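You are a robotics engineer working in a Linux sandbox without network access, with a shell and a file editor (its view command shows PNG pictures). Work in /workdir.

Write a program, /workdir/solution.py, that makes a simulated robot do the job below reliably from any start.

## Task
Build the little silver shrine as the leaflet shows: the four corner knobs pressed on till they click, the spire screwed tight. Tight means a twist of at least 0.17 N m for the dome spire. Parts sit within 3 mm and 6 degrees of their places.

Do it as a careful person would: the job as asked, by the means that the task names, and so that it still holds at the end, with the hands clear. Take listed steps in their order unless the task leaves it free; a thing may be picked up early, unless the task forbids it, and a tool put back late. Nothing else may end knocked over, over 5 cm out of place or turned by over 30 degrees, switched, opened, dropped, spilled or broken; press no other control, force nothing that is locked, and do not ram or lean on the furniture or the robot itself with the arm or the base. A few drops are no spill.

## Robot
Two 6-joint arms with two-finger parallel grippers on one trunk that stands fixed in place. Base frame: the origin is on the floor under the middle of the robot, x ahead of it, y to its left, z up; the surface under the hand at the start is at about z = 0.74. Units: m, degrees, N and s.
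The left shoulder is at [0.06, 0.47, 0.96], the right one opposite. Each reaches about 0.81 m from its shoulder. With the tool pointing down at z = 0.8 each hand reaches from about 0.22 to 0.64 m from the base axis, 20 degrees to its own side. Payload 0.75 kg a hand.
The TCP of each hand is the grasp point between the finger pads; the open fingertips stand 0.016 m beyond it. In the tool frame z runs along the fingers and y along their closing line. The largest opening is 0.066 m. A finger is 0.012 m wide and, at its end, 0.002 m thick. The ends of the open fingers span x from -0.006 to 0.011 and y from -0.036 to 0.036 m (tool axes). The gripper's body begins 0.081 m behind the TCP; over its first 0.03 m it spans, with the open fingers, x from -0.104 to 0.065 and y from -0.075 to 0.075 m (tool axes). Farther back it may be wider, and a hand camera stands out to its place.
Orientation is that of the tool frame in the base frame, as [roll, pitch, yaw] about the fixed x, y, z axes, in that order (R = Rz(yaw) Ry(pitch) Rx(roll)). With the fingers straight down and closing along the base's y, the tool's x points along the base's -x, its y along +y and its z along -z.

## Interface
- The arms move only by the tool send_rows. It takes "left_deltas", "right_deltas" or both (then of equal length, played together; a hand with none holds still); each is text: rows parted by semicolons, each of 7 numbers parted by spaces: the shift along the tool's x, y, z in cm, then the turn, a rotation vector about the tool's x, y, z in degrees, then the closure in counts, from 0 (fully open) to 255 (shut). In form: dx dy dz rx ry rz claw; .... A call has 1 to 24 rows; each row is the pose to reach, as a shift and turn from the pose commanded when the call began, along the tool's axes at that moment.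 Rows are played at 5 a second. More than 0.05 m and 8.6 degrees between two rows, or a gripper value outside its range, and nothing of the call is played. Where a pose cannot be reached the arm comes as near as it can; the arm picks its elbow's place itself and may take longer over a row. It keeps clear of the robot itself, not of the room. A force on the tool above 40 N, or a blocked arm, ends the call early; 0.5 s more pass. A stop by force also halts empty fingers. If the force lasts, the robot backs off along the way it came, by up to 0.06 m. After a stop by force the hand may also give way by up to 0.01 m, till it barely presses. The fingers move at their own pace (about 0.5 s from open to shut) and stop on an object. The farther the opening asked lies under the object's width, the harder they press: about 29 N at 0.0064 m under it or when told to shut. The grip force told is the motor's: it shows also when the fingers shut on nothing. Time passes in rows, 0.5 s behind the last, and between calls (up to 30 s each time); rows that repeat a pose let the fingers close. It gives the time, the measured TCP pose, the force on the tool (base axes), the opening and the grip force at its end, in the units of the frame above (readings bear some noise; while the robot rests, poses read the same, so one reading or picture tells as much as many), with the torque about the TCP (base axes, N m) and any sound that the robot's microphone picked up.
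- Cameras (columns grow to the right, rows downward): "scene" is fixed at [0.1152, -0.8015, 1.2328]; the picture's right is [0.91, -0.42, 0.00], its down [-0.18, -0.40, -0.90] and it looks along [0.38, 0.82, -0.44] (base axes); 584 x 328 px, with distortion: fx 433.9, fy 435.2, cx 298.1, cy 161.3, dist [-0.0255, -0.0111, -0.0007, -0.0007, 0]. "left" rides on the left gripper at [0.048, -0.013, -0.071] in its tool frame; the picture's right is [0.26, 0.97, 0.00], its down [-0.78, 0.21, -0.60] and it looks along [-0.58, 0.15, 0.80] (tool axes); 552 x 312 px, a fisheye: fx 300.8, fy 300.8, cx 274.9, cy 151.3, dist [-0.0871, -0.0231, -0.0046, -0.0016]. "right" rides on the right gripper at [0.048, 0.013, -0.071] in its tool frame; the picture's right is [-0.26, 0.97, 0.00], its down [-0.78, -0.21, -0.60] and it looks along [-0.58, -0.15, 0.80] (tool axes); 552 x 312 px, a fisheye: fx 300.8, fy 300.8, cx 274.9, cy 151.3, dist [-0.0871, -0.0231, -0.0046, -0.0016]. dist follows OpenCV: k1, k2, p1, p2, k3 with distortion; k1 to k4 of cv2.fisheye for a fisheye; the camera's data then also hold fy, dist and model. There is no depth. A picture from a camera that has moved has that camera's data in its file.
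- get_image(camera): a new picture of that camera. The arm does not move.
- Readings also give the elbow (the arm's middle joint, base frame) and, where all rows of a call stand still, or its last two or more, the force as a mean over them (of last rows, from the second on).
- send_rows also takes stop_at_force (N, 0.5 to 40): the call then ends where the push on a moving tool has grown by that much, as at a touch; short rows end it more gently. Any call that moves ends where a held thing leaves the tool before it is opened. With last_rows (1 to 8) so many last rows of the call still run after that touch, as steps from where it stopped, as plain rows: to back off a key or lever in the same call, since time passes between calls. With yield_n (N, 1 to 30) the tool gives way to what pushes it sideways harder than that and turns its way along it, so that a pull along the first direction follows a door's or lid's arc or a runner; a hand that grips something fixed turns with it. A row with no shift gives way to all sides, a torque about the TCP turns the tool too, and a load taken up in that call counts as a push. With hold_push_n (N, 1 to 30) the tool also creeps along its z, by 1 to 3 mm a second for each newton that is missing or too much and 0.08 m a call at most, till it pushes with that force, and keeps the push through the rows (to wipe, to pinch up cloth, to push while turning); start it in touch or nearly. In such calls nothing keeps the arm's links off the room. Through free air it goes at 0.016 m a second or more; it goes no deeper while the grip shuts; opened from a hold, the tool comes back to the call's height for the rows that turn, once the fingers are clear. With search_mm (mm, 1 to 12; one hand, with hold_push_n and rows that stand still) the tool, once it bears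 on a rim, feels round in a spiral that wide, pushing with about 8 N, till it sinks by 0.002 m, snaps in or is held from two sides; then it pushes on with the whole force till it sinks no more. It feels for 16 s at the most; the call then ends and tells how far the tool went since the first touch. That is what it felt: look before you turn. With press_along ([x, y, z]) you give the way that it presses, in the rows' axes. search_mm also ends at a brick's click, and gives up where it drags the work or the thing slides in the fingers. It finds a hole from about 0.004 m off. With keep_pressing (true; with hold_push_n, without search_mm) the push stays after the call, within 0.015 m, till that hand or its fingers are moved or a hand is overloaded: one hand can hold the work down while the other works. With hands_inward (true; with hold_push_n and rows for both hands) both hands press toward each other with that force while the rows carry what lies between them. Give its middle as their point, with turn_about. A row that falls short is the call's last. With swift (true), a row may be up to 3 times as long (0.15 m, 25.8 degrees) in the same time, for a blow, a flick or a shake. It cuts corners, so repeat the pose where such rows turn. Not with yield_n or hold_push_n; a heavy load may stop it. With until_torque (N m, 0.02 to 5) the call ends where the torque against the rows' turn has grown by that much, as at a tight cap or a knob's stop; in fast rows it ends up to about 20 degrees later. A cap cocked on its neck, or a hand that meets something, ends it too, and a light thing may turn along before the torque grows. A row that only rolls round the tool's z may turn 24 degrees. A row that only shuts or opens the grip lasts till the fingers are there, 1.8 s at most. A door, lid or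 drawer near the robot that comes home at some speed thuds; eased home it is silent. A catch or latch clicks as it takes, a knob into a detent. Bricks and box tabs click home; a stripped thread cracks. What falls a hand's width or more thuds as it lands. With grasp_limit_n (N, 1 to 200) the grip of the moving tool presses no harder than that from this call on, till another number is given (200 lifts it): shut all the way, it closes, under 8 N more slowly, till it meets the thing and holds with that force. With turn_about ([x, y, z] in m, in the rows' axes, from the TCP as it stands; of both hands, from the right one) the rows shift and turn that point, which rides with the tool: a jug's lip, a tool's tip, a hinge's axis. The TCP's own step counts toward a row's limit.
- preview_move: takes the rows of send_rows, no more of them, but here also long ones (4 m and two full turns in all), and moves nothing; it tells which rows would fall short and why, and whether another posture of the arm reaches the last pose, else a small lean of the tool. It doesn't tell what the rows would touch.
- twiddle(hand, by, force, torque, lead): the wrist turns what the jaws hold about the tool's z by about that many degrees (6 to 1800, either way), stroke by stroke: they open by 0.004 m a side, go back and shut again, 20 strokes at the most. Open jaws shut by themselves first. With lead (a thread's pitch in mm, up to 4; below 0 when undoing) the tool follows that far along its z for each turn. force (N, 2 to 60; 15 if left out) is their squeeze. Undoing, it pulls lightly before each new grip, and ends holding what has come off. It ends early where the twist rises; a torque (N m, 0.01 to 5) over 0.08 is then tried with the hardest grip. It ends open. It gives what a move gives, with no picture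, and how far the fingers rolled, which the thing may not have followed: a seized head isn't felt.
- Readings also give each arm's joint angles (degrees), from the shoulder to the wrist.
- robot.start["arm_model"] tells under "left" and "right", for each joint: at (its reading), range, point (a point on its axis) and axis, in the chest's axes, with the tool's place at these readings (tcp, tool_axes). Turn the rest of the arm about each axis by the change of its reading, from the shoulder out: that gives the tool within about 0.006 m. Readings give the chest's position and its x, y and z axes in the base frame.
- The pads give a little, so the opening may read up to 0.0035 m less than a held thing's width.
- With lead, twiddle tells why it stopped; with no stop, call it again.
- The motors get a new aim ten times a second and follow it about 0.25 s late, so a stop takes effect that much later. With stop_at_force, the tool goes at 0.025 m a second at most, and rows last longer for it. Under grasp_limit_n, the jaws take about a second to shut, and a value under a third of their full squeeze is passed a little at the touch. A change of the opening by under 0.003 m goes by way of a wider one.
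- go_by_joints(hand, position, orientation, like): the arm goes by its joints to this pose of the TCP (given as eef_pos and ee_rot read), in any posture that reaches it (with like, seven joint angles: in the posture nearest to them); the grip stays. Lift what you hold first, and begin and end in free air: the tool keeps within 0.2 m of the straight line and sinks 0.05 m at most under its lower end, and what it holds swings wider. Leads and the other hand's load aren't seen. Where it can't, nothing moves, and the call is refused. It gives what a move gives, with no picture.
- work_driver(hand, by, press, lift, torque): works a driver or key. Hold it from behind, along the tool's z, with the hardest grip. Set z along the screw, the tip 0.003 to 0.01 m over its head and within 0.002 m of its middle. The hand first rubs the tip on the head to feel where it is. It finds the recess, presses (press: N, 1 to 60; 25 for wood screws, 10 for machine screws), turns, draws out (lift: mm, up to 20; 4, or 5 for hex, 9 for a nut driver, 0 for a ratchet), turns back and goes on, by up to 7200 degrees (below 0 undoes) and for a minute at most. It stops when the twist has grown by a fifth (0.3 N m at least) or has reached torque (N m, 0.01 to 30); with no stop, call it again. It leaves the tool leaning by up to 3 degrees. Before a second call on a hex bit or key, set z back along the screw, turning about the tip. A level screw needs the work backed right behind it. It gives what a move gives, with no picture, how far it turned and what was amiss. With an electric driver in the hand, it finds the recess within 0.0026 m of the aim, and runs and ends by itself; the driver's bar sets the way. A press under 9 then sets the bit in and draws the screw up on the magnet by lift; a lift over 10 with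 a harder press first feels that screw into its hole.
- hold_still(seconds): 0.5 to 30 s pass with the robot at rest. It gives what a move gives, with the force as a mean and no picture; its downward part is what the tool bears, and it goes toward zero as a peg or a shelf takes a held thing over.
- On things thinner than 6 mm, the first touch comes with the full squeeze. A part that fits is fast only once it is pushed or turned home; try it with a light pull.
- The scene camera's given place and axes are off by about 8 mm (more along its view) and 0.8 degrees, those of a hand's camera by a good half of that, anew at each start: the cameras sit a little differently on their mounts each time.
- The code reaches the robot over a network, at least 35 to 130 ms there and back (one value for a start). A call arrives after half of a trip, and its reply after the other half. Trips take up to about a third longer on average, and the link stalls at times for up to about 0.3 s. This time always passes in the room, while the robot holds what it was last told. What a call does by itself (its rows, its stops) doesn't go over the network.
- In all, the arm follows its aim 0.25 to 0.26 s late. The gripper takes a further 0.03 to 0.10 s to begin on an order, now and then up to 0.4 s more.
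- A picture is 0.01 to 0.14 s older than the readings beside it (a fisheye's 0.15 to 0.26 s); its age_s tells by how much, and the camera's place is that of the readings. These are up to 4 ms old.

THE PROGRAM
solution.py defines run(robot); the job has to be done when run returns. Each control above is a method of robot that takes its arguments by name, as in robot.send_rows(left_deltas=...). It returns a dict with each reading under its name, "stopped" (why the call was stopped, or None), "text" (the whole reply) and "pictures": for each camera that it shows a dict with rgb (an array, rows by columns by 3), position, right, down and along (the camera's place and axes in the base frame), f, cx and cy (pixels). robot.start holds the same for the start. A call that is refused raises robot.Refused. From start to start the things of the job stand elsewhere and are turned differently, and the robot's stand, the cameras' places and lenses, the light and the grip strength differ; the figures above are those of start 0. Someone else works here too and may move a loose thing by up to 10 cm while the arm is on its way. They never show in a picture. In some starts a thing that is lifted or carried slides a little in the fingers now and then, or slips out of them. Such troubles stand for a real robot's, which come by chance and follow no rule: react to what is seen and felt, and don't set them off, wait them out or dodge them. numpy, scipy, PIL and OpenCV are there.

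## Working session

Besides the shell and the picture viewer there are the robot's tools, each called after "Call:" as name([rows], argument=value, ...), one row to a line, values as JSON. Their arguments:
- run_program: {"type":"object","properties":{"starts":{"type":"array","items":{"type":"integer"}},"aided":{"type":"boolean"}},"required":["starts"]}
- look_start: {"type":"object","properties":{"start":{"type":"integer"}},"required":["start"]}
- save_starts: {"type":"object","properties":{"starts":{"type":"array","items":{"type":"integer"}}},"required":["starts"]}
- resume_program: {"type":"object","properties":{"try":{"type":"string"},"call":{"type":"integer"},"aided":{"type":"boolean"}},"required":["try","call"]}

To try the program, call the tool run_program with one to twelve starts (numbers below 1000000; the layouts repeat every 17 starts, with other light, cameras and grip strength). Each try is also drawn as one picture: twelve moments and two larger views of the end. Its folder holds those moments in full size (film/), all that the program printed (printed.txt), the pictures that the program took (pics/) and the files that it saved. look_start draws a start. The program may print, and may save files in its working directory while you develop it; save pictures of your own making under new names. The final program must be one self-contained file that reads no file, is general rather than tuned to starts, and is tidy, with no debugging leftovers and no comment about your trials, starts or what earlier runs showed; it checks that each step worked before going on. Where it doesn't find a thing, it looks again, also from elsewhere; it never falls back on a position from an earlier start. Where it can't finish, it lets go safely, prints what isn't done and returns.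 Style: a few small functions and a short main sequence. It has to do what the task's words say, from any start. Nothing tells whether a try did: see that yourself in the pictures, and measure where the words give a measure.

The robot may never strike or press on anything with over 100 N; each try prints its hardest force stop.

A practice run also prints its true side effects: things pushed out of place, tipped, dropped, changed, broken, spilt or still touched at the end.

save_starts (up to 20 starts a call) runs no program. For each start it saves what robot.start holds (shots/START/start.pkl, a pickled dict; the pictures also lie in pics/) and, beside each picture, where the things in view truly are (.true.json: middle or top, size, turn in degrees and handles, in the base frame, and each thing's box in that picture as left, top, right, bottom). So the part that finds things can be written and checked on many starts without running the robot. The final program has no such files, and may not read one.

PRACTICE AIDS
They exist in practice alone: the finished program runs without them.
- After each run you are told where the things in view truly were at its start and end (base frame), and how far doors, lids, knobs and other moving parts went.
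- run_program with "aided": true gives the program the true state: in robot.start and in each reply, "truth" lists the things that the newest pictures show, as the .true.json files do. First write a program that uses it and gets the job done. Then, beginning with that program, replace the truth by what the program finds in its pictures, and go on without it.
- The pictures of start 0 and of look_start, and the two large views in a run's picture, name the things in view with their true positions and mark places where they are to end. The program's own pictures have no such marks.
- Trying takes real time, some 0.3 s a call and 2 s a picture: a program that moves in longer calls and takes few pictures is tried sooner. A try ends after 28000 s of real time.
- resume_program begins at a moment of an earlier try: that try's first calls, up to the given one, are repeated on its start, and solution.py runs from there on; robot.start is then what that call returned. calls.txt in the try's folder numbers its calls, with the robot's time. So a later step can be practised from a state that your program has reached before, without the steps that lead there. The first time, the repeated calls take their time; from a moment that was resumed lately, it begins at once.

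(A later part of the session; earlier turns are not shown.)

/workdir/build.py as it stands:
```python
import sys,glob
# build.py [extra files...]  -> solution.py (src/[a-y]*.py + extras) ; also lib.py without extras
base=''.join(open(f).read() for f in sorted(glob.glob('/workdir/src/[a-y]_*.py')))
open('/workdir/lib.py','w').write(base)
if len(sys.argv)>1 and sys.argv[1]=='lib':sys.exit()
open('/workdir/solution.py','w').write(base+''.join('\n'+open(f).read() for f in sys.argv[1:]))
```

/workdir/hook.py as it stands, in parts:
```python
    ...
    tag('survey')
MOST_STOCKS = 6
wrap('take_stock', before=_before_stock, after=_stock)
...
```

```bash
cd /workdir && cat src/d_arm.py; cat src/e_parts.py; sed -n 640,660p runs/026_start100/calls.txt | cut -c1-250; ls runs/026_start100/pics | head -8
```

```text
# -------------------------------------------------------------------- arms

UPPER_ARM, ELBOW_OFFSET, FOREARM, HAND = 0.3059, 11.31 * DEG, 0.300, 0.1997
JOINT_RANGE = np.array([[-165, -100, 34, -165, 12, -168], [165, 68, 152, 165, 122, 168]]) * DEG
JOINT_STIFFNESS = np.array([200, 200, 200, 40, 40, 40])
SHOULDER, ROLL = np.eye(6)[[1, 5]]
USUAL_OFFSETS = 1.0 * DEG * SHOULDER
FULL_OPENING = 0.0661
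STRETCHED = 0.56


class Arm:
    """One arm. Its poses are true ones: the readings put right by the joints' offsets.

    While it holds a part (load), hold is the part's pose in the tool's frame.
    """

    def __init__(self, robot, side):
        self.robot, self.side = robot, side
        self.sign = 1 if side == "right" else -1
        self.shoulder = np.add(robot.start["arm_model"][side]["point"][1], robot.start["chest position"])
        self.offsets = USUAL_OFFSETS
        self.base_error = np.zeros(3)
        self.mount = nominal_mount(self.sign)
        self.sight = unit(np.array([-0.42, -0.11 * self.sign, 0.9]))
        self.claw, self.sounds = 0, ""
        self.aim = self.load = self.hold = self.grasp = None
        self.note(robot.start)

    def forward(self, q):
        elbow = UPPER_ARM * np.array([np.sin(q[1] + ELBOW_OFFSET), 0, np.cos(q[1] + ELBOW_OFFSET)])
        return (shift(self.shoulder) @ turn(q[0] * Z) @ shift(elbow) @ turn((q[1] + q[2]) * Y)
                @ shift(FOREARM * Z) @ turn(q[3] * Z) @ turn(q[4] * Y) @ turn(q[5] * Z) @ shift(HAND * Z))

    def backward(self, pose):
        x, y, z = (pose[:3, 3] - HAND * pose[:3, 2] - self.shoulder).tolist()
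        cosine = (x * x + y * y + z * z - UPPER_ARM ** 2 - FOREARM ** 2) / (2 * UPPER_ARM * FOREARM)
        swing, bend = atan2(y, x), acos(max(-1, min(1, cosine)))
        upper = atan2(hypot(x, y), z) - atan2(FOREARM * sin(bend), UPPER_ARM + FOREARM * cos(bend))
        out, pitch = np.array([cos(swing), sin(swing), 0]), upper + bend
        axes = np.array([cos(pitch) * out - sin(pitch) * Z, [-out[1], out[0], 0], sin(pitch) * out + cos(pitch) * Z])
        rest = axes @ pose[:3, :3]
        return np.array([swing, upper - ELBOW_OFFSET, bend + ELBOW_OFFSET, atan2(rest[1, 2], rest[0, 2]),
                         acos(max(-1, min(1, rest[2, 2]))), atan2(rest[2, 1], -rest[2, 0])])

    def true_pose(self, q):
        return shift(self.base_error) @ self.forward(q + self.offsets)

    def joints_for(self, pose):
        return self.backward(shift(-self.base_error) @ pose) - self.offsets

    @property
    def tool(self):
        return self.true_pose(self.q)

    def forearm(self, pose):
        """Points along the forearm, from the wrist on, when the tool is at this pose."""
        swing, upper, bend = self.joints_for(pose)[:3]
        along = np.array([cos(swing) * sin(upper + bend), sin(swing) * sin(upper + bend), cos(upper + bend)])
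        return apply(pose, -HAND * Z) - np.outer(np.arange(0, 0.2, 0.03), along)

    def jacobian(self, q, point=0 * Z):
        """How a point of the tool moves with each joint."""
        places = np.array([apply(self.true_pose(q + 1e-4 * step), point) for step in np.eye(7, 6)])
        return (places[:6] - places[6]).T / 1e-4

    def room(self, pose):
        """How far the nearest joint is from its limit at this pose; below zero, it is out of reach."""
        q = self.joints_for(pose)
        return min((q - JOINT_RANGE[0]).min(), (JOINT_RANGE[1] - q).min())

    def within_reach(self, pose):
        """The pose drawn toward the shoulder, or from it, as far as the arm needs."""
        inward = unit((self.shoulder - pose[:3, 3]) * [1, 1, 0])
        steps = sorted(np.arange(-0.1, 0.2, 0.005), key=abs)
        return max((shift(inward * step) @ pose for step in steps), key=lambda drawn: min(self.room(drawn), 0))

    def distance(self, points):
        return length(points[..., :2] - self.shoulder[:2])

    def bearing(self, point):
        """The compass direction from the shoulder to a point."""
        return np.arctan2(point[1] - self.shoulder[1], point[0] - self.shoulder[0])

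    def viewing(self, point, orientation, distance):
        """The tool's pose from which the point shows at that distance, just above the fingertips."""
        return shift(point) @ orientation @ shift(-self.mount[:3, 3] - distance * self.sight)

    def bands(self, q):
        """How far each joint sags past its aim, and how far friction lets it rest on either side of that."""
        lever = -self.jacobian(q)[2]
        shoulder = 0.35 + 3.4 * lever[1] - 1.9 * lever[2]
        return (np.array([0, shoulder, 0.38, 2.3 * lever[3], 2.3 * lever[4], 0]) * DEG,
                np.array([0.1, 0.82 * shoulder, 0.38, 0.15, 0.2, 0.15]) * DEG)

    def note(self, reply):
        pose = shift(reply[self.side + "_eef_pos"])
        pose[:3, :3] = Rotation.from_euler("xyz", reply[self.side + "_ee_rot"], degrees=True).as_matrix()
        self.q = self.backward(pose)
        self.angles, self.opening = reply[self.side + "_joint angles"], reply[self.side + "_gripper_width"]
        self.twist, self.squeeze = reply[self.side + "_wrist_torque"][2], reply[self.side + "_grasp_force"]
        self.sounds += f" {reply.get('heard') or ''}"
        if self.load:
            self.load.pose = self.tool @ self.hold
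        return reply

    def take_aim(self):
        """Gives the motors an absolute aim, as rows count from one that drifts and that a stop leaves unknown."""
        aim = self.leaning(0) if self.aim is None else self.aim
        pose = self.forward(aim)
        angles = Rotation.from_matrix(pose[:3, :3]).as_euler("xyz", degrees=True)
        self.note(self.robot.go_by_joints(hand=self.side, position=pose[:3, 3].tolist(), orientation=angles.tolist(),
                                          like=list(self.angles)))
        self.aim = aim

    def send(self, aims, **options):
        """Plays motor aims as rows, and tells why the call was stopped, if it was."""
        if self.aim is None:
            self.take_aim()
        origin = inverse(self.forward(self.aim))
        steps = [origin @ self.forward(q) for q in aims]
        rows = [" ".join(f"{value:.4f}" for value in (*step[:3, 3] * 100, *turn_of(step) / DEG)) for step in steps]
        text = ";".join(f"{row} {self.claw}" for row in rows)
        reply = self.note(self.robot.send_rows(**{self.side + "_deltas": text}, **options))
        stopped = reply["stopped"] or ("out of reach" if "out of reach" in reply["text"] else None)
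        self.aim = None if stopped else aims[-1]
        return stopped

    def play(self, aims):
        for first in range(0, len(aims), 24):
            stopped = self.send(aims[first:first + 24])
            if stopped:
                raise Trouble(f"the {self.side} arm was stopped: {stopped}")

    def steer(self, path):
        """Motor aims for a path of joint angles, beyond them by what sag and friction hold back.

        A joint that is to rest is aimed at the middle of its friction, where it does not creep.
        """
        if self.aim is None:
            self.take_aim()
        aims, lag = [], self.q - self.aim
        for before, q in zip([self.q] + path, path):
            way, (sag, friction) = np.sign(q - before), self.bands(q)
            needed = sag - way * friction
            short = (way * (lag - needed) > 0) | (abs(q - self.q) > 1.5 * DEG)
            lag = np.where(abs(q - before) < 0.02 * DEG, sag, np.where(short, needed, lag))
            aims.append(q - lag)
        return aims

    def follow(self, path, settle=True):
        """Moves through joint angles; the shoulder is weak when the arm is stretched, and rises slowly then."""
        aims = self.steer(path)
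        rows = [self.aim]
        for aim in aims:
            start, end = self.forward(rows[-1]), self.forward(aim)
            step, rise = step_to(start, end), (rows[-1] - aim)[1] * (self.distance(start[:3, 3]) > STRETCHED)
            pieces = max(length(step[:3]) / 0.046, length(step[3:]) / (8 * DEG), rise / (1.2 * DEG))
            rows += list(np.linspace(rows[-1], aim, int(pieces) + 2)[1:])
        self.play(rows[1:] + rows[-1:] + [rows[-1], path[-1] - self.bands(path[-1])[0]] * settle)

    def through(self, poses):
        """Joint angles, a row apart, that lead from pose to pose."""
        path = [self.q]
        for q in map(self.joints_for, poses):
            tools = [self.forward(angles) for angles in np.linspace(path[-1], q, 9)]
            steps = np.array([step_to(a, b) for a, b in zip(tools, tools[1:])])
            count = 8 * max(length(steps[:, :3]).max() / 0.04, length(steps[:, 3:]).max() / (7.5 * DEG))
            path += list(np.linspace(path[-1], q, int(count + 0.99) + 1)[1:])
        return path[1:] or [q]

    def slide(self, *goals, pace=0.008):
        """Goes from pose to pose on straight lines, by pace a row."""
        path = []
        for start, goal in zip((self.tool,) + goals, goals):
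            step = step_to(start, goal)
            count = int(max(length(step[:3]) / pace, length(step[3:]) / (6 * DEG))) + 1
            path += [self.joints_for(nudge(start, step * k / count)) for k in range(1, count + 1)]
        self.follow(path)

    def line_up(self, point, place):
        """Trims the swing and the elbow till the shoulder alone can lower a point of the tool onto a place."""
        for _ in range(5):
            change = np.linalg.solve(self.jacobian(self.q, point)[:, :3], place - apply(self.tool, point))
            change = np.clip(change, -0.8 * DEG, 0.8 * DEG) * (abs(change) > np.array([0.05, np.inf, 0.11]) * DEG)
            if not change.any():
                return
            self.follow([self.q + np.r_[change, 0, 0, 0]], settle=False)

    def descend(self, path, point, give):
        """Lowers a point of the tool through joint angles, one by one, till it stays behind by more than give."""
        for q, aim in zip(path, self.steer(path)):
            self.play([aim, aim])
            if apply(self.tool, point)[2] > apply(self.true_pose(q), point)[2] + give:
                return

    def dip(self, point, height):
        """Lowers a point of the tool to a height by the shoulder alone, so that a touch moves no other joint."""
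        drop = apply(self.tool, point)[2] - height
        if drop > 0.5 * MM:
            angles = np.linspace(0, drop / -self.jacobian(self.q, point)[2, 1], int(drop / (3.5 * MM)) + 2)[1:]
            self.descend([self.q + angle * SHOULDER for angle in angles], point, 3.5 * MM)

    def feel_down(self, drop):
        """Lowers the tool straight, in short steps, till something holds it back."""
        steps = np.linspace(0, drop, int(drop / (3.5 * MM)) + 2)[1:]
        self.descend([self.joints_for(raised(self.tool, -step)) for step in steps], 0 * Z, 2.3 * MM)

    def heave(self, point, rise):
        """Raises a point of the tool by the elbow and the wrist, while the shoulder only holds."""
        def miss(change):
            tool = self.true_pose(self.q + np.insert(change, 1, 0))
            return np.r_[(apply(tool, point) - apply(goal, point)) / (0.1 * MM), turn_of(tool @ inverse(goal)) / DEG]

        goal = raised(self.tool, rise)
        change = np.insert(least_squares(miss, np.zeros(5)).x, 1, -0.2 * DEG)
        self.follow(list(np.linspace(self.q, self.q + change, 7)[1:]))

    def leaning(self, force, point=0 * Z, q=None):
        """The aim at which a point of the tool presses down with about this force, and no joint is driven aside."""
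        q = self.q if q is None else q
        sag, friction = self.bands(q)
        return q - sag - force * self.jacobian(q, point)[2] / JOINT_STIFFNESS + (force > 0) * friction * SHOULDER

    def lean(self, force, point=0 * Z, q=None):
        aim = self.leaning(force, point, q)
        self.play(list(np.linspace(aim if self.aim is None else self.aim, aim, 4)[1:]) + [aim])

    def preset(self, opening):
        """Sets the opening that the fingers take during the next move."""
        self.claw = int(np.clip(round(255 * (1 - opening / FULL_OPENING)), 0, 255))

    def set_opening(self, opening):
        if self.aim is None:
            self.take_aim()
        self.preset(opening)
        self.play([self.aim] * 3)

    def look(self):
        return Picture(self.robot.get_image(camera=self.side)["pictures"][self.side], self)


# ------------------------------------------------------------------- parts
# Each part's frame stands on the middle of its foot. The plinth's steps are at its -y side.

class Kind:
    """A kind of part (mm and degrees).

    places: where it goes on the plinth (x, y, z, yaw), and depth: how far it goes in or over there.
    waist: the height of its bulk. grip: the pads' height on it and its width there.
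    lean: how far the hand may lean while fitting it. lying: the tilts at which it may lie when tipped over.
    """

    def __init__(self, name, shape, places=(), depth=0, waist=0, grip=(0, 0), lean=31, lying=(), round=True,
                 holder=None):
        self.name, self.shape, self.round, self.holder = name, shape, round, holder
        self.places = [shift(np.array(place[:3]) * MM) @ turn(place[3] * DEG * Z) for place in places]
        self.depth, self.waist, self.grip_height, self.width = np.array([depth, waist, *grip]) * MM
        self.lean, self.lying = lean * DEG, [tilt * DEG for tilt in lying]
        self.low, self.high = shape.points.min(0), shape.points.max(0)
        self.flat = self.high[1] < 3 * MM
        self.showing = shape.solids[1:] if holder else shape.solids


def slot_holder(half):
    marks = [rectangle(half + 0.8, 2.45, 13), rectangle(half + 7, 8.5, 13)]
    return Kind("slot holder", Shape("wood", [block(half + 7, 8.5, 0, 13)], marks), round=False)


CORNERS = [(x, y) for y in (37, -37) for x in (-47, 47)]
RING_HOLDER = Kind("ring holder", Shape("wood", [lathe((13, 0), (13, 13))], [ring(6, 13), ring(13, 13)]))

PLINTH = Kind("plinth", Shape(
    "silver",
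    [block(70, 60, 0, 7), block(60, 50, 7, 21), block(66, 56, 21, 24.5), block(21.9, 14, 0, 9.3, y=-64),
     block(21.9, 8.4, 9.3, 17.5, y=-58.4), lathe((2.85, 24.5), (2.85, 33.8), y=-4), block(23.3, 5, 24.5, 38, y=40)]
    + [block(5.1, 16.3, 24.5, 38, x=x) for x in (-50, 50)]
    + [lathe((10.3, 24.5), (10.3, 38), x=x, y=y) for x, y in CORNERS],
    [rectangle(20.8, 2.45, 38, y=40)] + [rectangle(2.45, 13.8, 38, x=x) for x in (-50, 50)]
    + [ring(6, 38, x, y) for x, y in CORNERS], spacing=2.5, creases=True),
    [(0, 0, 0, 0)], waist=15, round=False)

CENTRE_PIN = Kind("centre pin", Shape("silver", [lathe((2.85, 0), (2.85, 9.3))]), [(0, -4, 24.5, 0)], grip=(8.5, 7.5))

SEAT = Kind("lotus seat", Shape(
    "gold", [lathe((20.6, 0), (20.6, 3.5), (17.5, 6)), lathe((17.5, 6), (21.2, 15), (21.2, 17.9), (17.4, 19.2))],
    [ring(17.4, 19.2)], spacing=2),
    [(0, -4, 24.5, 0)], depth=9.3, waist=10, grip=(12, 41.5), lean=43)

PANEL = Kind("arched panel", Shape(
    "gold", [plate(1.8, (20, 0), (20, 13)), plate(1.8, (29, 13), (29, 53.7), (22.3, 71.7), (0, 87))], spacing=2),
    [(0, 40, 25, 0)], depth=13, waist=35, grip=(52, 3.6), lean=54, round=False, holder=slot_holder(20))

RAILING = Kind("side railing", Shape(
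    "gold", [plate(1.7, (13, 0), (13, 13)), plate(1.7, (22, 13), (22, 36), (0, 45.3))]),
    [(x, 0, 25, 90) for x in (-50, 50)], depth=13, waist=25, grip=(27, 3.4), lean=54, round=False,
    holder=slot_holder(13))

PILLAR = Kind("pillar", Shape(
    "silver", [lathe((5.1, 0), (5.1, 13)), lathe((9.7, 13), (9.7, 15.1), (7.4, 17.1)), lathe((7.4, 15), (7.4, 90.4)),
               lathe((7.4, 90.4), (9.9, 94.5), (9.9, 99)), lathe((3, 99), (3, 111.2), (1.2, 114.1))], [ring(9.9, 99)]),
    [(x, y, 25, 0) for x, y in CORNERS], depth=13, waist=60, grip=(76, 15.5), holder=RING_HOLDER)

ROOF = Kind("roof", Shape(
    "silver", [block(66.4, 56.3, 0, 4.6), lathe((25.3, 4.6), (25.3, 20)), lathe((2.9, 20), (2.9, 69))],
    [ring(4.1, 4.6, x, y) for x, y in CORNERS] + [ring(25.3, 20)], spacing=2.5),
    [(0, 0, 124, 0)], depth=15, waist=4, grip=(14.5, 51), round=False)

BEADS = np.array([[x, y, 5] for x in np.linspace(-63.8, 63.8, 31) for y in np.linspace(-53.8, 53.8, 26)
                  if abs(x) > 63 or abs(y) > 53]) * MM

KNOB = Kind("corner knob", Shape(
    "gold", [lathe((8.1, 0), (8.1, 11.2), (4.7, 15.1)), lathe((4.7, 15.1), (6.2, 18.5), (1.1, 27))], spacing=1),
    [(x, y, 129, 0) for x, y in CORNERS], depth=10, waist=9, grip=(11, 16), lean=24, lying=(86, 104))

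DOME = Kind("dome", Shape(
    "silver", [lathe((24.5, 0), (28.7, 6.3), (28.4, 17.7), (21.6, 27), (11.8, 35)), lathe((11.8, 35), (11.3, 38.1))],
    [ring(11.3, 38.1), ring(3.6, 38.1)], spacing=2),
    [(0, 0, 144, 0)], depth=49, waist=14, grip=(10, 57), lying=(131,))

SPIRE = Kind("spire", Shape(
    "gold", [lathe((12.8, 0), (12.8, 12.9), (6.6, 14.9)), lathe((6.6, 14.9), (10.9, 24.5), (1, 50.1))]),
    [(0, 0, 186, 0)], depth=7, waist=14, grip=(10, 25), lying=(98.5,))

LEAFLET = [SEAT, PANEL, RAILING, PILLAR, ROOF, KNOB, DOME, SPIRE]
LARGEST_FIRST = [PLINTH, ROOF, PILLAR, DOME, PANEL, SEAT, RAILING, SPIRE, KNOB]


class Part:
    """One part where it is believed to be. Once it is built in, place is its pose on the plinth."""

    def __init__(self, kind, pose, place=None):
        self.kind, self.pose, self.place = kind, pose, place

    @property
    def at(self):
        return self.pose[:3, 3]

    @property
    def middle(self):
        return apply(self.pose, self.kind.waist * Z)

    @property
    def lying(self):
        return self.pose[2, 2] < 0.5

    def cloud(self):
        return apply(self.pose, self.kind.shape.cloud)

    def gap(self, point):
        return self.kind.shape.gap(apply(inverse(self.pose), point[None]))[0]
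640 914.8 s send_rows
641 915.5 s go_by_joints
642 915.6 s get_image
643 918.0 s send_rows
644 919.1 s send_rows
645 920.0 s send_rows
646 921.0 s send_rows
647 922.0 s send_rows
648 922.9 s send_rows
649 923.9 s send_rows
650 924.9 s send_rows
651 926.0 s send_rows
652 927.0 s send_rows
653 927.9 s send_rows
654 929.3 s send_rows
655 930.9 s send_rows
656 931.8 s send_rows
657 932.8 s send_rows
658 933.8 s send_rows
659 935.1 s send_rows
660 936.9 s send_rows
000_left.json
000_left.png
000_right.json
000_right.png
000_scene.json
000_scene.png
007_right.json
007_right.png
```

```bash
cd /workdir && cat src/j_survey.py src/f_calibration.py src/g_bench.py; cat sh.py
```

```text
# ------------------------------------------------------------------ survey

STATIONS = {"right": [(0.3, -0.4), (0.45, -0.4), (0.42, -0.15)], "left": [(0.45, 0.15), (0.3, 0)]}
STATION_SHIFTS = [(0, 0), (-0.04, 0.07), (0.04, -0.07), (-0.05, -0.08)]


def park(bench, arm):
    if arm in bench.unparked:
        arm.follow(plan_way(bench, arm, shift([0.27, -0.42 * arm.sign, 1.06]) @ pointing_down(0)))
        bench.unparked.remove(arm)


def travel(bench, arm, goal):
    """Takes an arm to a pose, or as near as it reaches; the other arm first goes out of its way."""
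    park(bench, bench.other_arm(arm))
    bench.unparked = [arm]
    arm.follow(plan_way(bench, arm, arm.within_reach(goal)))
    with suppress(arm.robot.Refused):
        arm.take_aim()


def survey(bench, arm):
    """Pictures all round from the arm's stations, which are shifted from one survey to the next."""
    height = max([1.0] + [part.cloud()[:, 2].max() + 0.07 for part in bench.built()])
    pictures = []
    arm.preset(FULL_OPENING)
    for count, station in enumerate(STATIONS[arm.side]):
        place = np.r_[np.add(station, STATION_SHIFTS[bench.surveys % len(STATION_SHIFTS)]), height]
        for yaw in (-100, -35, 35, 100)[::(-1) ** count]:
            travel(bench, arm, shift(place) @ pointing_down(arm.bearing(place) + yaw * DEG))
            pictures.append(arm.look())
    return pictures


def circle(bench, arm, point):
    """Pictures of a point from several sides, with the wrist in several postures."""
    bearing, points = arm.bearing(point), np.vstack([point, bench.others(None)])
    for yaw, lean, toward in ((-70, 20, 0), (0, 25, 0), (50, 10, 40), (130, 20, -30)):
        for distance, more in ((0.2, 0), (0.24, 10), (0.28, 15), (0.32, 25), (0.38, 35), (0.44, 45)):
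            turned = pointing_down(bearing + yaw * DEG * arm.sign, min(lean + more, 55) * DEG, bearing + toward * DEG)
            pose = arm.viewing(point, turned, distance)
            if arm.room(pose) > 0 and pose[2, 3] > 0.92 and bench.gaps(arm, pose, FULL_OPENING, points)[0].min() > 0.01:
                travel(bench, arm, pose)
                yield arm.look()
                break


def sight_plinth(pictures, guesses):
    """The guess, or its half turn, at which the pictures show the plinth best; and the clear sightings there."""
    best = (0.4, None, [])
    for guess in (guess @ spin for guess in guesses for spin in SPINS[::12]):
        fits = [Fit(picture, PLINTH.shape, guess, slack(20, 20, 20, 4, 4, 4), reach=36, spreads=(6, 4, 3, 2, 1.3, 1.1))
                for picture in pictures]
        whole = [(picture, fit) for picture, fit in zip(pictures, fits) if fit.seen > 0.6]
        score = sum(fit.score for _, fit in whole) / (len(whole) + 0.2)
        if score > best[0]:
            best = score, guess, [(picture, fit) for picture, fit in whole if fit.score > 0.42]
    _, guess, sightings = best
    if not sightings:
        raise Trouble("the plinth was not found")
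    step = np.median([step_to(guess, fit.pose) for _, fit in sightings], 0)
    return nudge(guess, step * [1, 1, 0, 0, 0, 1]), sightings


def find_plinth(bench, pictures):
    views = [Overhead(picture) for picture in pictures]
    find_furniture(views, bench)
    found = [best_rest(views, bench, PLINTH, place, 0.035, apart=True) for place in blobs(views, PLINTH, 12)
             if bench.on_board(place)]
    guesses = [pose for score, pose in sorted(found, key=lambda entry: -entry[0])[:2] if score > 0]
    return sight_plinth(pictures, guesses + [plinth.pose for plinth in bench.built(PLINTH)])[0]


def calibrate(bench):
    """Finds the cameras' mounts, the plinth and the joints' offsets; gives the pictures that this took."""
    pictures, plinth = [], None
    for arm in bench.arms:
        own = survey(bench, arm)
        find_mount(arm, own)
        plinth = find_plinth(bench, own) if plinth is None else plinth
        pictures += [*own, *circle(bench, arm, plinth[:3, 3] + 0.02 * Z)]
    plinth, sightings = sight_plinth(pictures, [plinth])
    bench.parts = [Part(PLINTH, find_offsets(bench.arms, sightings, plinth), PLINTH.places[0])]
    return pictures


def take_stock(bench):
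    """Looks over the bench and finds every part that is not built in; for a missing one it looks from elsewhere too."""
    pictures = []
    for _ in range(2):
        bench.surveys += 1
        if not bench.parts:
            pictures += calibrate(bench)
        else:
            pictures += [picture for arm in bench.arms for picture in survey(bench, arm)]
            if not bench.built(ROOF):
                bench.update(bench.plinth, find_plinth(bench, pictures))
        views = [Overhead(picture) for picture in pictures]
        find_furniture(views, bench)
        for view in views:
            for part in bench.built():
                view.explain(part)
        wanted = [kind for kind in LEAFLET for _ in bench.open_places(kind)]
        bench.parts = bench.built() + recognise(views, bench, wanted)
        bench.holders += [Part(part.kind.holder, part.pose) for part in bench.loose() if part.kind.holder
                          and all(length(part.at - holder.at) > 0.015 for holder in bench.holders)]
        if len(bench.loose()) == len(wanted):
            return


# ------------------------------------------------------------- calibration

def find_mount(arm, pictures):
    """Finds the camera's place on the hand from the outline of the open fingers."""
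    fingers = Shape("dark", [finger_corners(FULL_OPENING, side, FINGER[:2]) / MM for side in (-1, 1)], spacing=1)
    fingers.weight[fingers.points[:, 2] < -0.030] = 0
    mean = Picture(dict(pictures[0].data, rgb=np.mean([picture.rgb for picture in pictures], 0)), arm)
    mean.free[:] = 1
    nominal = nominal_mount(arm.sign)
    fits = [Fit(mean, fingers, shift(depth * MM * nominal[:3, 2]), slack(6, 6, 6, 0.4, 0.4, 0.4), reach=30,
                camera=nominal, spreads=(6, 4, 3, 2, 1.5, 1.2), masked=False) for depth in (-6, 0, 6)]
    arm.mount = inverse(max(fits, key=lambda fit: fit.score).pose) @ nominal


def find_offsets(arms, sightings, guess):
    """Finds the joints' offsets, and the plinth's pose, from sightings of it: pictures, each with a fit."""
    seen = [(picture, inverse(picture.pose) @ fit.pose) for picture, fit in sightings]
    scale = np.r_[50 * MM, 50 * MM, MM, 0.3 * DEG, 0.3 * DEG, 0.3,
                  np.tile([0.7 * DEG] * 3 + [2 * DEG] * 3 + [2 * MM, 2 * MM, 5 * MM], len(arms))]
    noise = np.array([MM, MM, 1.5 * MM, 0.6 * DEG, 0.6 * DEG, 0.4 * DEG])

    def adopt(scaled):
        for arm, values in zip(arms, (scaled * scale)[6:].reshape(-1, 9)):
            arm.offsets, arm.base_error = USUAL_OFFSETS + values[:6], values[6:]
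        return nudge(guess, (scaled * scale)[:6])

    def misses(scaled):
        plinth = adopt(scaled)
        errors = [step_to(inverse(picture.pose) @ plinth, pose) / noise / max(1, length(pose[:3, 3]) / 0.22) ** 2
                  for picture, pose in seen]
        return np.r_[np.ravel(errors), scaled]

    return adopt(least_squares(misses, np.zeros(len(scale)), loss="soft_l1", max_nfev=25).x)


# ------------------------------------------------------------------- bench

HAND_BODY = Shape("dark", [block(30, 75, -115, -81), block(52, 26, -150, -100, x=-52), block(15, 28, -100, -62, x=51),
                           block(38, 38, -235, -115)], spacing=40)
HAND_FINGER = Shape("dark", [finger_corners(0, 1, pair) / MM for pair in (FINGER[:2], FINGER[1:])]
                    + [block(30, 19, -81, -62, y=24)], spacing=40)
HAND_CORNERS, FINGER_CORNERS = np.vstack(HAND_BODY.solids), np.vstack(HAND_FINGER.solids)
FOREARM_RADIUS, SWAY = 0.04, 2 * DEG
EASEL_SLOPE, BOARD_SIZE, BOARD_RIM = 0.5, np.array([0.315, 0.635]), 0.012
ROBOT_EDGE, ROBOT_MARGIN, TRUNK = np.array([0.15, 0.83]), 0.03, (0.085, 0.25)


class Bench:
    """What is known of the work place: the arms, the parts, their holders, the board and the easel behind it."""

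    def __init__(self, robot):
        self.arms = [Arm(robot, "right"), Arm(robot, "left")]
        self.unparked = list(self.arms)
        self.parts, self.holders, self.failed_grips, self.fumbled = [], [], [], []
        self.surveys, self.leeway = -1, 0
        self.spire_down, self.turns_left, self.press = False, 24, None
        self.spare_twist, self.most_twist = 0, 0
        self.board = np.array([[0.2, -0.6], [0.7, 0.3]])
        self.easel, self.easel_ends = np.array([0, 0.6]), np.array([-0.6, 0.3])

    @property
    def plinth(self):
        return self.built(PLINTH)[0]

    @property
    def top(self):
        """The part of the shrine that the next ones are fitted to."""
        return (self.built(ROOF) + [self.plinth])[0]

    @property
    def builder(self):
        return min(self.arms, key=lambda arm: arm.distance(self.plinth.at))

    @property
    def tight(self):
        """Whether enough readings of the spire's twist have been above the mark, by enough in sum."""
        return self.spare_twist > 0.15

    def other_arm(self, arm):
        return self.arms[1 - self.arms.index(arm)]

    def built(self, kind=None):
        return [part for part in self.parts if part.place is not None and kind in (None, part.kind)]

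    def loose(self, kind=None):
        return [part for part in self.parts if part.place is None and kind in (None, part.kind)]

    def open_places(self, kind):
        """The places that still wait for a part of this kind, the farthest first."""
        places = [place for place in kind.places if all(length(part.place[:3, 3] - place[:3, 3]) > 0.01
                                                        for part in self.built(kind))]
        return sorted(places, key=lambda place: -self.builder.distance((self.plinth.pose @ place)[:3, 3]))

    def clicked(self):
        """How many knobs have been heard to snap on, and not to pop off again."""
        return sum(arm.sounds.count("snap") - arm.sounds.count("pop") for arm in self.arms)

    def update(self, part, pose):
        """Takes a new pose for a part; the parts of the shrine move as one."""
        part.pose = pose
        for other in self.built() if part.place is not None else ():
            other.pose = pose @ inverse(part.place) @ other.place

    def on_board(self, points, margin=0.0):
        return ((points[..., :2] > self.board[0] - margin) & (points[..., :2] < self.board[1] + margin)).all(-1)

    def ground(self, points, margin=0.0):
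        return np.where(self.on_board(points, margin), TRAY_TOP, TABLE_TOP)

    def dropped(self, kind, pose):
        """The pose at the height at which the part rests."""
        cloud = apply(pose, kind.shape.cloud)
        return shift((self.ground(cloud, -2 * MM) - cloud[:, 2]).max() * Z) @ pose

    def obstacles(self, parts):
        (x0, y0), (x1, y1) = self.board
        corners = np.array([[x0, y0, TRAY_TOP], [x1, y0, TRAY_TOP], [x1, y1, TRAY_TOP], [x0, y1, TRAY_TOP]])
        rim = [np.linspace(a, b, 150) for a, b in zip(corners, np.roll(corners, 1, 0))]
        feet = np.c_[np.polyval(self.easel, self.easel_ends), self.easel_ends, [TRAY_TOP] * 2]
        sides = [np.linspace(foot, foot + 0.3 * (EASEL_SLOPE * X + Z), 40) for foot in feet]
        return np.vstack(rim + sides + [part.cloud() for part in parts + self.holders])

    def others(self, part):
        return self.obstacles([other for other in self.parts if other is not part])

    def screens(self, part):
        """The parts that may hide some of this one."""
        return [(other.kind.shape, other.pose) for other in self.parts + self.holders
                if other is not part and length((other.at - part.at)[:2]) < 0.14]

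    def gaps(self, arm, tool, opening, points, level=0.0):
        """How far the arm keeps from the points, the easel and the robot, and how far above the ground it stays."""
        finger, forearm = FINGER_CORNERS + opening / 2 * Y, arm.forearm(tool)
        corners = apply(tool, np.vstack([finger, finger * [1, -1, 1], HAND_CORNERS]))
        local = apply(inverse(tool), points[points[:, 2] > corners[:, 2].min() - 0.025])
        folded = np.c_[local[:, 0], abs(local[:, 1]) - opening / 2, local[:, 2]]
        body, fingers = local[local[:, 2] < -0.035], folded[(abs(local[:, 0]) < 0.055) & (folded[:, 1] < 0.07)]
        high = points[points[:, 2] > forearm[:, 2].min() - FOREARM_RADIUS - 0.025]
        x, y, z = corners.T
        easel = np.max([np.polyval(self.easel, y) + EASEL_SLOPE * (z - TRAY_TOP) - x,
                        self.easel_ends[0] - y, y - self.easel_ends[1]], 0) - 0.005
        robot = np.minimum(length(np.maximum(corners[:, [0, 2]] - ROBOT_EDGE, 0)) - ROBOT_MARGIN,
                           np.maximum(x - TRUNK[0], abs(y) - TRUNK[1]))
        floor = np.maximum(self.ground(corners, 3 * MM), level)
        aside = (y < self.board[0, 1] - 0.02) | (y > self.board[1, 1] + 0.02)
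        unknown = aside & (x > 0.44) & (length(corners[:, :2] - tool[:2, 3]) > 0.07)
        sway = SWAY * np.maximum(0, length(corners - tool[:3, 3]) - 0.03)
        return (np.r_[HAND_BODY.gap(body) - SWAY * np.maximum(0, length(body) - 0.06), HAND_FINGER.gap(fingers),
                      cdist(high, forearm).min(1) - FOREARM_RADIUS, easel, robot],
                (z - sway - np.where(unknown, TABLE_TOP + 0.09, floor)).min())

    def check_room(self, arm, tool):
        """Gives the pose back, unless the arm would run into something there."""
        if self.gaps(arm, tool, arm.opening, self.others(arm.load))[0].min() < -7 * MM:
            raise Trouble(f"there is no room for the {arm.side} arm")
        return tool
# sh.py run cols scale n[:x0,y0,x1,y1]...
import sys;from dev import *
d=glob.glob(f'/workdir/runs/{sys.argv[1]}')[0];ims=[]
for k in sys.argv[4:]:
    k=k.split(':');i=cv2.imread(glob.glob(d+'/p%04d_*.png'%int(k[0]))[0])
    if len(k)>1: x0,y0,x1,y1=map(int,k[1].split(','));i=i[y0:y1,x0:x1]
    i=cv2.resize(i,None,fx=float(sys.argv[3]),fy=float(sys.argv[3]),interpolation=cv2.INTER_CUBIC);cv2.putText(i,k[0],(3,14),0,0.5,(0,255,255),1);ims.append(i)
sheet(ims,int(sys.argv[2]))
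```

```bash
cd /workdir && ls runs/026_start100/pics | grep png | sort -n | tr '\n' ' ' | sed 's/\.png//g; s/_right/r/g; s/_left/l/g'; echo; cat runs/026_start100/pics/642_*.json; cat dev.py | head -40
```

```text
000l 000r 000_scene 007r 011r 014r 018r 021r 025r 028r 032r 035r 039r 042r 046r 051r 056r 063l 066l 070l 073l 077l 080l 084l 087l 092l 096l 102r 128r 131r 150r 153r 156r 172r 175r 189r 193r 195r 231r 235r 255r 259r 261r 278r 283r 301r 304r 306r 322r 325r 340r 344r 346r 364r 368r 384r 388r 390r 407r 410r 425r 428r 430r 449r 452r 467r 470r 472r 490r 493r 497r 525r 528r 531r 534r 537r 540r 543r 546r 549r 553r 556r 559r 563l 566l 569l 572l 575l 579l 582l 585l 590r 594r 624r 627r 630r 633r 636r 639r 642r 645r 648r 651r 654r 657r 662l 665l 668l 671l 674l 677l 680l 683l 689r 692r 720r 723r 726r 729r 732r 735r 738r 741r 744r 747r 750r 753r 758l 761l 764l 767l 770l 773l 776l 779l 785r 788r 815r 818r 822r 825r 828r 831r 834r 837r 840r 843r 846r 849r 853l 856l 859l 862l 866l 869l 872l 875l 880r 884r 900r 904r 906r 966r 968r 1034r 1036r 1098r 1108r 1111r 1114r 1117r 1120r 1123r 1126r 1129r 1132r 1135r 1138r 1141r 1146l 1149l 1152l 1155l 1158l 1161l 1164l 1167l 1172r 1175r 1197r 1200r 1203r 1206r 1209r 1212r 1215r 1218r 1221r 1224r 1227r 1230r 1234l 1237l 1240l 1243l 1246l 1249l 1252l 1256l 1261r 1264r 1287r 1290r 1293r 1296r 1299r 1302r 1306r 1309r 1312r 1315r 1318r 1321r 1325l 1328l 1331l 1334l 1337l 1340l 1343l 1346l 1351r 1354r 1382r 1385r 1388r 1391r 1394r 1397r 1400r 1403r 1406r 1409r 1412r 1415r 1419l 1422l 1425l 1428l 1431l 1435l 1438l 1441l 1446r 1449r 1475r 1478r 1481r 1484r 1487r 1490r 1493r 1496r 1499r 1503r 1506r 1509r 1513l 1516l 1519l 1522l 1525l 1528l 1531l 1534l 1539r 1542r 1570r 1573r 1576r 1579r 1582r 1585r 1588r 1591r 1594r 1597r 1600r 1603r 1607l 1610l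 1613l 1616l 1619l 1622l 1625l 1628l 1633r 1636r 1662r 1666r 1668r 1682r 1685r 1698r 1702r 1704r 1720r 1723r 1741r 1745r 1747r 1760r 1762r 1777r 1779r 1795r 1798r 1813r 1816r 1818r 1836r 1839r 1855r 1858r 1860r 1876r 1878r 1897r 1899r 1914r 1925r 1928r 1931r 1934r 1937r 1940r 1943r 1946r 1949r 1952r 1955r 1958r 1963l 1966l 1969l 1972l 1975l 1978l 1981l 1984l 1989r 1992r 2009r 2012r 2028r 2031r 2050r 2053r 2071r 2074r 2092r 2095r 2112r 2125r 2128r 2130r 2145r 2147r 2162r 2164r 2182r 
{"position": [0.4634, -0.4267, 1.0634], "right": [0.8085, 0.5881, 0.0232], "down": [0.445, -0.6365, 0.63], "along": [0.3853, -0.499, -0.7763], "f": 300.8, "cx": 274.9, "cy": 151.3, "fy": 300.8, "dist": [-0.0871, -0.0231, -0.0046, -0.0016], "model": "fisheye", "age_s": 0.216}from lib import *
import pickle,json,glob,time
np.set_printoptions(precision=2,suppress=True,linewidth=200)
def fake(side,start=0):
    class R: pass
    R.start=pickle.load(open(f'/workdir/shots/{start%17}/start.pkl','rb'));return Arm(R,side)
def overlay(pic,items,sc=3,pad=15,camera=None,full=False,text='',**kw):
    cam=pic.pose if camera is None else camera
    T=[Trace(pic,cam,s,p,**kw) for s,p in items];A=np.vstack([t.pixels for t in T]+[np.zeros((0,2))])
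    if full or not len(A):x0,y0,x1,y1=0,0,552,312
    else:x0,y0=np.maximum(A.min(0)-pad,0).astype(int);x1,y1=(A.max(0)+pad).astype(int)
    im=cv2.resize(pic.rgb[y0:y1,x0:x1,::-1].astype(np.uint8),None,fx=sc,fy=sc,interpolation=cv2.INTER_CUBIC)
    for t in T:
        for u,o in zip(t.pixels,t.outline):cv2.circle(im,tuple(((u-[x0,y0]+.5)*sc*4-2).astype(int)),3,(255,0,255) if o else (255,128,0),-1,cv2.LINE_AA,2)
    if text:cv2.putText(im,text,(3,14),0,.5,(0,255,255),1)
    return im
def sheet(ims,cols,f='/workdir/v/a.png'):
    h=max(i.shape[0] for i in ims);w=max(i.shape[1] for i in ims);rows=(len(ims)+cols-1)//cols
    M=np.zeros((rows*h,cols*w,3),np.uint8)
    for k,i in enumerate(ims): M[k//cols*h:k//cols*h+i.shape[0],k%cols*w:k%cols*w+i.shape[1]]=i
    cv2.imwrite(f,M)
def truth(start):
    th={}
    for c in ['scene','left','right']:
        for t in json.load(open(f'/workdir/shots/{start%17}/pics/000_{c}.true.json'))['things']: th[(t['name'],tuple(t['centre']))]=t
    return [th[k] for k in sorted(th)]
def oldpic(arm,p):
    arm.q=arm.backward(np.block([[p['tcp'][1],p['tcp'][0][:,None]],[0,0,0,1]]));arm.opening=p['w'];return Picture(p,arm)
def vec(T):return np.r_[T[:3,3]/MM,turn_of(T)/DEG]
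class Run:
    def __init__(s,name):
        s.dir=glob.glob(f'/workdir/runs/{name}')[0];s.L=pickle.load(open(s.dir+'/log.pkl','rb'));s.start=s.L[0]['reply'];s.arms={h:Arm(s,h) for h in('right','left')}
        s.P={l['n']:l for l in s.L if l['call']=='get_image' and 'side' in l};s.final()
    def final(s):
        for l in s.P.values():a=s.arms[l['side']];a.offsets,a.base_error,a.mount=l['offsets'],l['base'],l['mount']
    def pic(s,n):
        l=s.P[n];a=s.arms[l['side']];a.q,a.opening=l['q'],l['opening'];d=dict(l['reply']['pictures'][l['side']]);d['rgb']=cv2.imread(s.dir+'/p%04d_%s.png'%(n,l['side']))[...,::-1];p=Picture(d,a);p.n=n;return p
    def tagged(s):
        out=[];t=None
        for l in s.L:
```

```bash
cd /workdir && cat > sh2.py <<'E'
# sh2.py run cols scale n...   (pictures of a run without the hook)
import sys,glob,cv2,numpy as np
d=glob.glob(f'/workdir/runs/{sys.argv[1]}')[0];ims=[]
for k in sys.argv[4:]:
    k=k.split(':');i=cv2.imread(glob.glob(d+'/pics/%03d_*.png'%int(k[0]))[0])
    if len(k)>1: x0,y0,x1,y1=map(int,k[1].split(','));i=i[y0:y1,x0:x1]
    i=cv2.resize(i,None,fx=float(sys.argv[3]),fy=float(sys.argv[3]),interpolation=cv2.INTER_CUBIC);cv2.putText(i,k[0],(3,14),0,0.5,(0,255,255),1);ims.append(i)
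cols=int(sys.argv[2]);h=max(i.shape[0] for i in ims);w=max(i.shape[1] for i in ims);rows=(len(ims)+cols-1)//cols
M=np.zeros((rows*h,cols*w,3),np.uint8)
for k,i in enumerate(ims): M[k//cols*h:k//cols*h+i.shape[0],k%cols*w:k%cols*w+i.shape[1]]=i
cv2.imwrite('/workdir/v/a.png',M)
E
python3 sh2.py 026_start100 3 0.9 594 692 788 884 900 906 1175 1636 1662; python3 build.py hook.py; sed -i 's/^MOST_STOCKS = 6/MOST_STOCKS = 3/' solution.py
```

```text
(no output)
```

View /workdir/v/a.png

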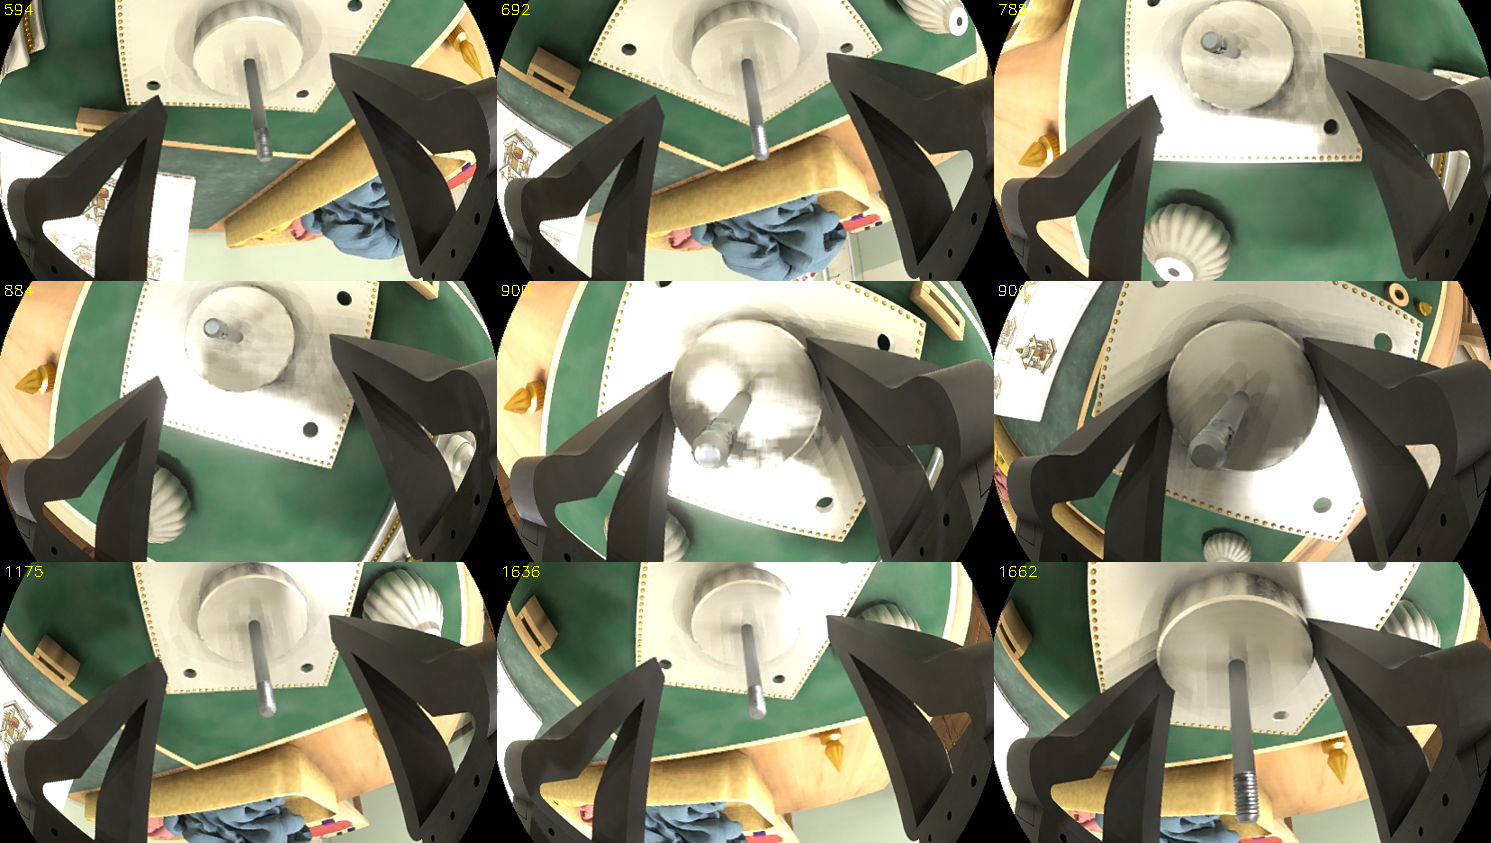

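Call:
run_program(starts=[100,101], aided=true)

```text
start 100: the program ran to its end; ended at 879 s after 612 calls; force stops 0; side effects: none; picture: runs/027_start100/film.png
truly, at the start (base frame, m): shrine plinth middle [0.536, -0.203, 0.771], turned 13.0 degrees; lotus seat middle [0.316, 0.04, 0.762], turned -115.0 degrees; arched panel middle [0.565, -0.34, 0.796], turned -90.0 degrees; side railing middle [0.58, -0.435, 0.775], turned -90.0 degrees; side railing middle [0.59, -0.085, 0.775], turned -90.0 degrees; shrine pillar middle [0.375, -0.34, 0.81], turned -90.0 degrees; shrine pillar middle [0.375, -0.4, 0.81], turned -90.0 degrees; shrine pillar middle [0.445, -0.34, 0.81], turned -90.0 degrees; shrine pillar middle [0.445, -0.4, 0.81], turned -90.0 degrees; shrine roof middle [0.5, -0.011, 0.787], turned -80.0 degrees; fluted dome middle [0.385, 0.005, 0.771], turned -90.0 degrees; corner knob middle [0.313, -0.278, 0.765], turned 49.0 degrees; corner knob middle [0.532, -0.411, 0.765], turned 79.0 degrees; corner knob middle [0.34, -0.351, 0.765], turned 141.0 degrees; corner knob middle [0.424, -0.565, 0.753], turned 96.0 degrees; dome spire middle [0.418, 0.141, 0.765], turned -145.0 degrees
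truly, at the end (base frame, m): shrine plinth middle [0.467, -0.206, 0.771], turned 22.0 degrees; lotus seat middle [0.465, -0.201, 0.786], turned -91.0 degrees; arched panel middle [0.449, -0.16, 0.82], turned -159.0 degrees; side railing middle [0.51, -0.179, 0.799], turned -68.0 degrees; shrine pillar middle [0.521, -0.214, 0.834], turned 39.0 degrees; shrine pillar middle [0.406, -0.18, 0.834], turned -113.0 degrees; shrine pillar middle [0.434, -0.249, 0.834], turned -69.0 degrees; shrine pillar middle [0.494, -0.146, 0.834], turned 97.0 degrees; shrine roof middle [0.5, -0.011, 0.787], turned -80.0 degrees; fluted dome middle [0.385, 0.005, 0.771], turned -90.0 degrees; corner knob middle [0.313, -0.278, 0.765], turned 49.0 degrees; corner knob middle [0.532, -0.411, 0.765], turned 79.0 degrees; corner knob middle [0.34, -0.351, 0.765], turned 141.0 degrees; corner knob middle [0.424, -0.565, 0.753], turned 96.0 degrees; dome spire middle [0.418, 0.141, 0.765], turned -145.0 degrees; green work board middle [0.465, -0.2, 0.753], turned -90.0 degrees
Trouble: the plinth was not found
Trouble: something is in the way of the fingers at the roof
Trouble: something is in the way of the fingers at the roof
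dev stop
cpu 66 calls 612 t 879.0

start 101: the program ran to its end; ended at 1145 s after 800 calls; force stops 0; side effects: none; picture: runs/027_start101/film.png
truly, at the start (base frame, m): shrine plinth middle [0.407, -0.162, 0.771], turned 136.0 degrees; lotus seat middle [0.298, -0.344, 0.759], turned 2.0 degrees; arched panel middle [0.565, -0.34, 0.796], turned -90.0 degrees; side railing middle [0.58, -0.435, 0.775], turned -90.0 degrees; side railing middle [0.59, -0.085, 0.775], turned -90.0 degrees; shrine pillar middle [0.375, -0.34, 0.81], turned -90.0 degrees; shrine pillar middle [0.375, -0.4, 0.81], turned -90.0 degrees; shrine pillar middle [0.445, -0.34, 0.81], turned -90.0 degrees; shrine pillar middle [0.445, -0.4, 0.81], turned -90.0 degrees; shrine roof middle [0.541, 0.027, 0.787], turned 15.0 degrees; fluted dome middle [0.411, -0.005, 0.771], turned -177.0 degrees; corner knob middle [0.295, -0.401, 0.753], turned 180.0 degrees; corner knob middle [0.521, -0.35, 0.765], turned -109.0 degrees; corner knob middle [0.528, -0.316, 0.765], turned -100.0 degrees; corner knob middle [0.535, -0.24, 0.765], turned -88.0 degrees; dome spire middle [0.291, 0.111, 0.765], turned -178.0 degrees
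truly, at the end (base frame, m): shrine plinth middle [0.407, -0.162, 0.771], turned 136.0 degrees; lotus seat middle [0.403, -0.166, 0.786], turned 61.0 degrees; arched panel middle [0.373, -0.197, 0.82], turned 136.0 degrees; side railing middle [0.437, -0.203, 0.799], turned -134.0 degrees; side railing middle [0.365, -0.134, 0.799], turned 46.0 degrees; shrine pillar middle [0.341, -0.162, 0.834], turned -120.0 degrees; shrine pillar middle [0.393, -0.109, 0.834], turned -180.0 degrees; shrine pillar middle [0.46, -0.175, 0.834], turned 60.0 degrees; shrine pillar middle [0.408, -0.227, 0.834], turned 0.0 degrees; shrine roof middle [0.4, -0.168, 0.911], turned -44.0 degrees; fluted dome middle [0.4, -0.169, 0.915], turned 109.0 degrees; corner knob middle [0.341, -0.162, 0.895], turned 179.0 degrees; corner knob middle [0.46, -0.175, 0.895], turned -5.0 degrees; corner knob middle [0.393, -0.109, 0.895], turned -175.0 degrees; corner knob middle [0.408, -0.227, 0.895], turned 46.0 degrees; dome spire middle [0.291, 0.111, 0.765], turned -178.0 degrees
Trouble: the spire is not where it was
Trouble: the spire is not where it was
Trouble: the spire is not where it was
dev stop
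cpu 64 calls 800 t 1145.1
```

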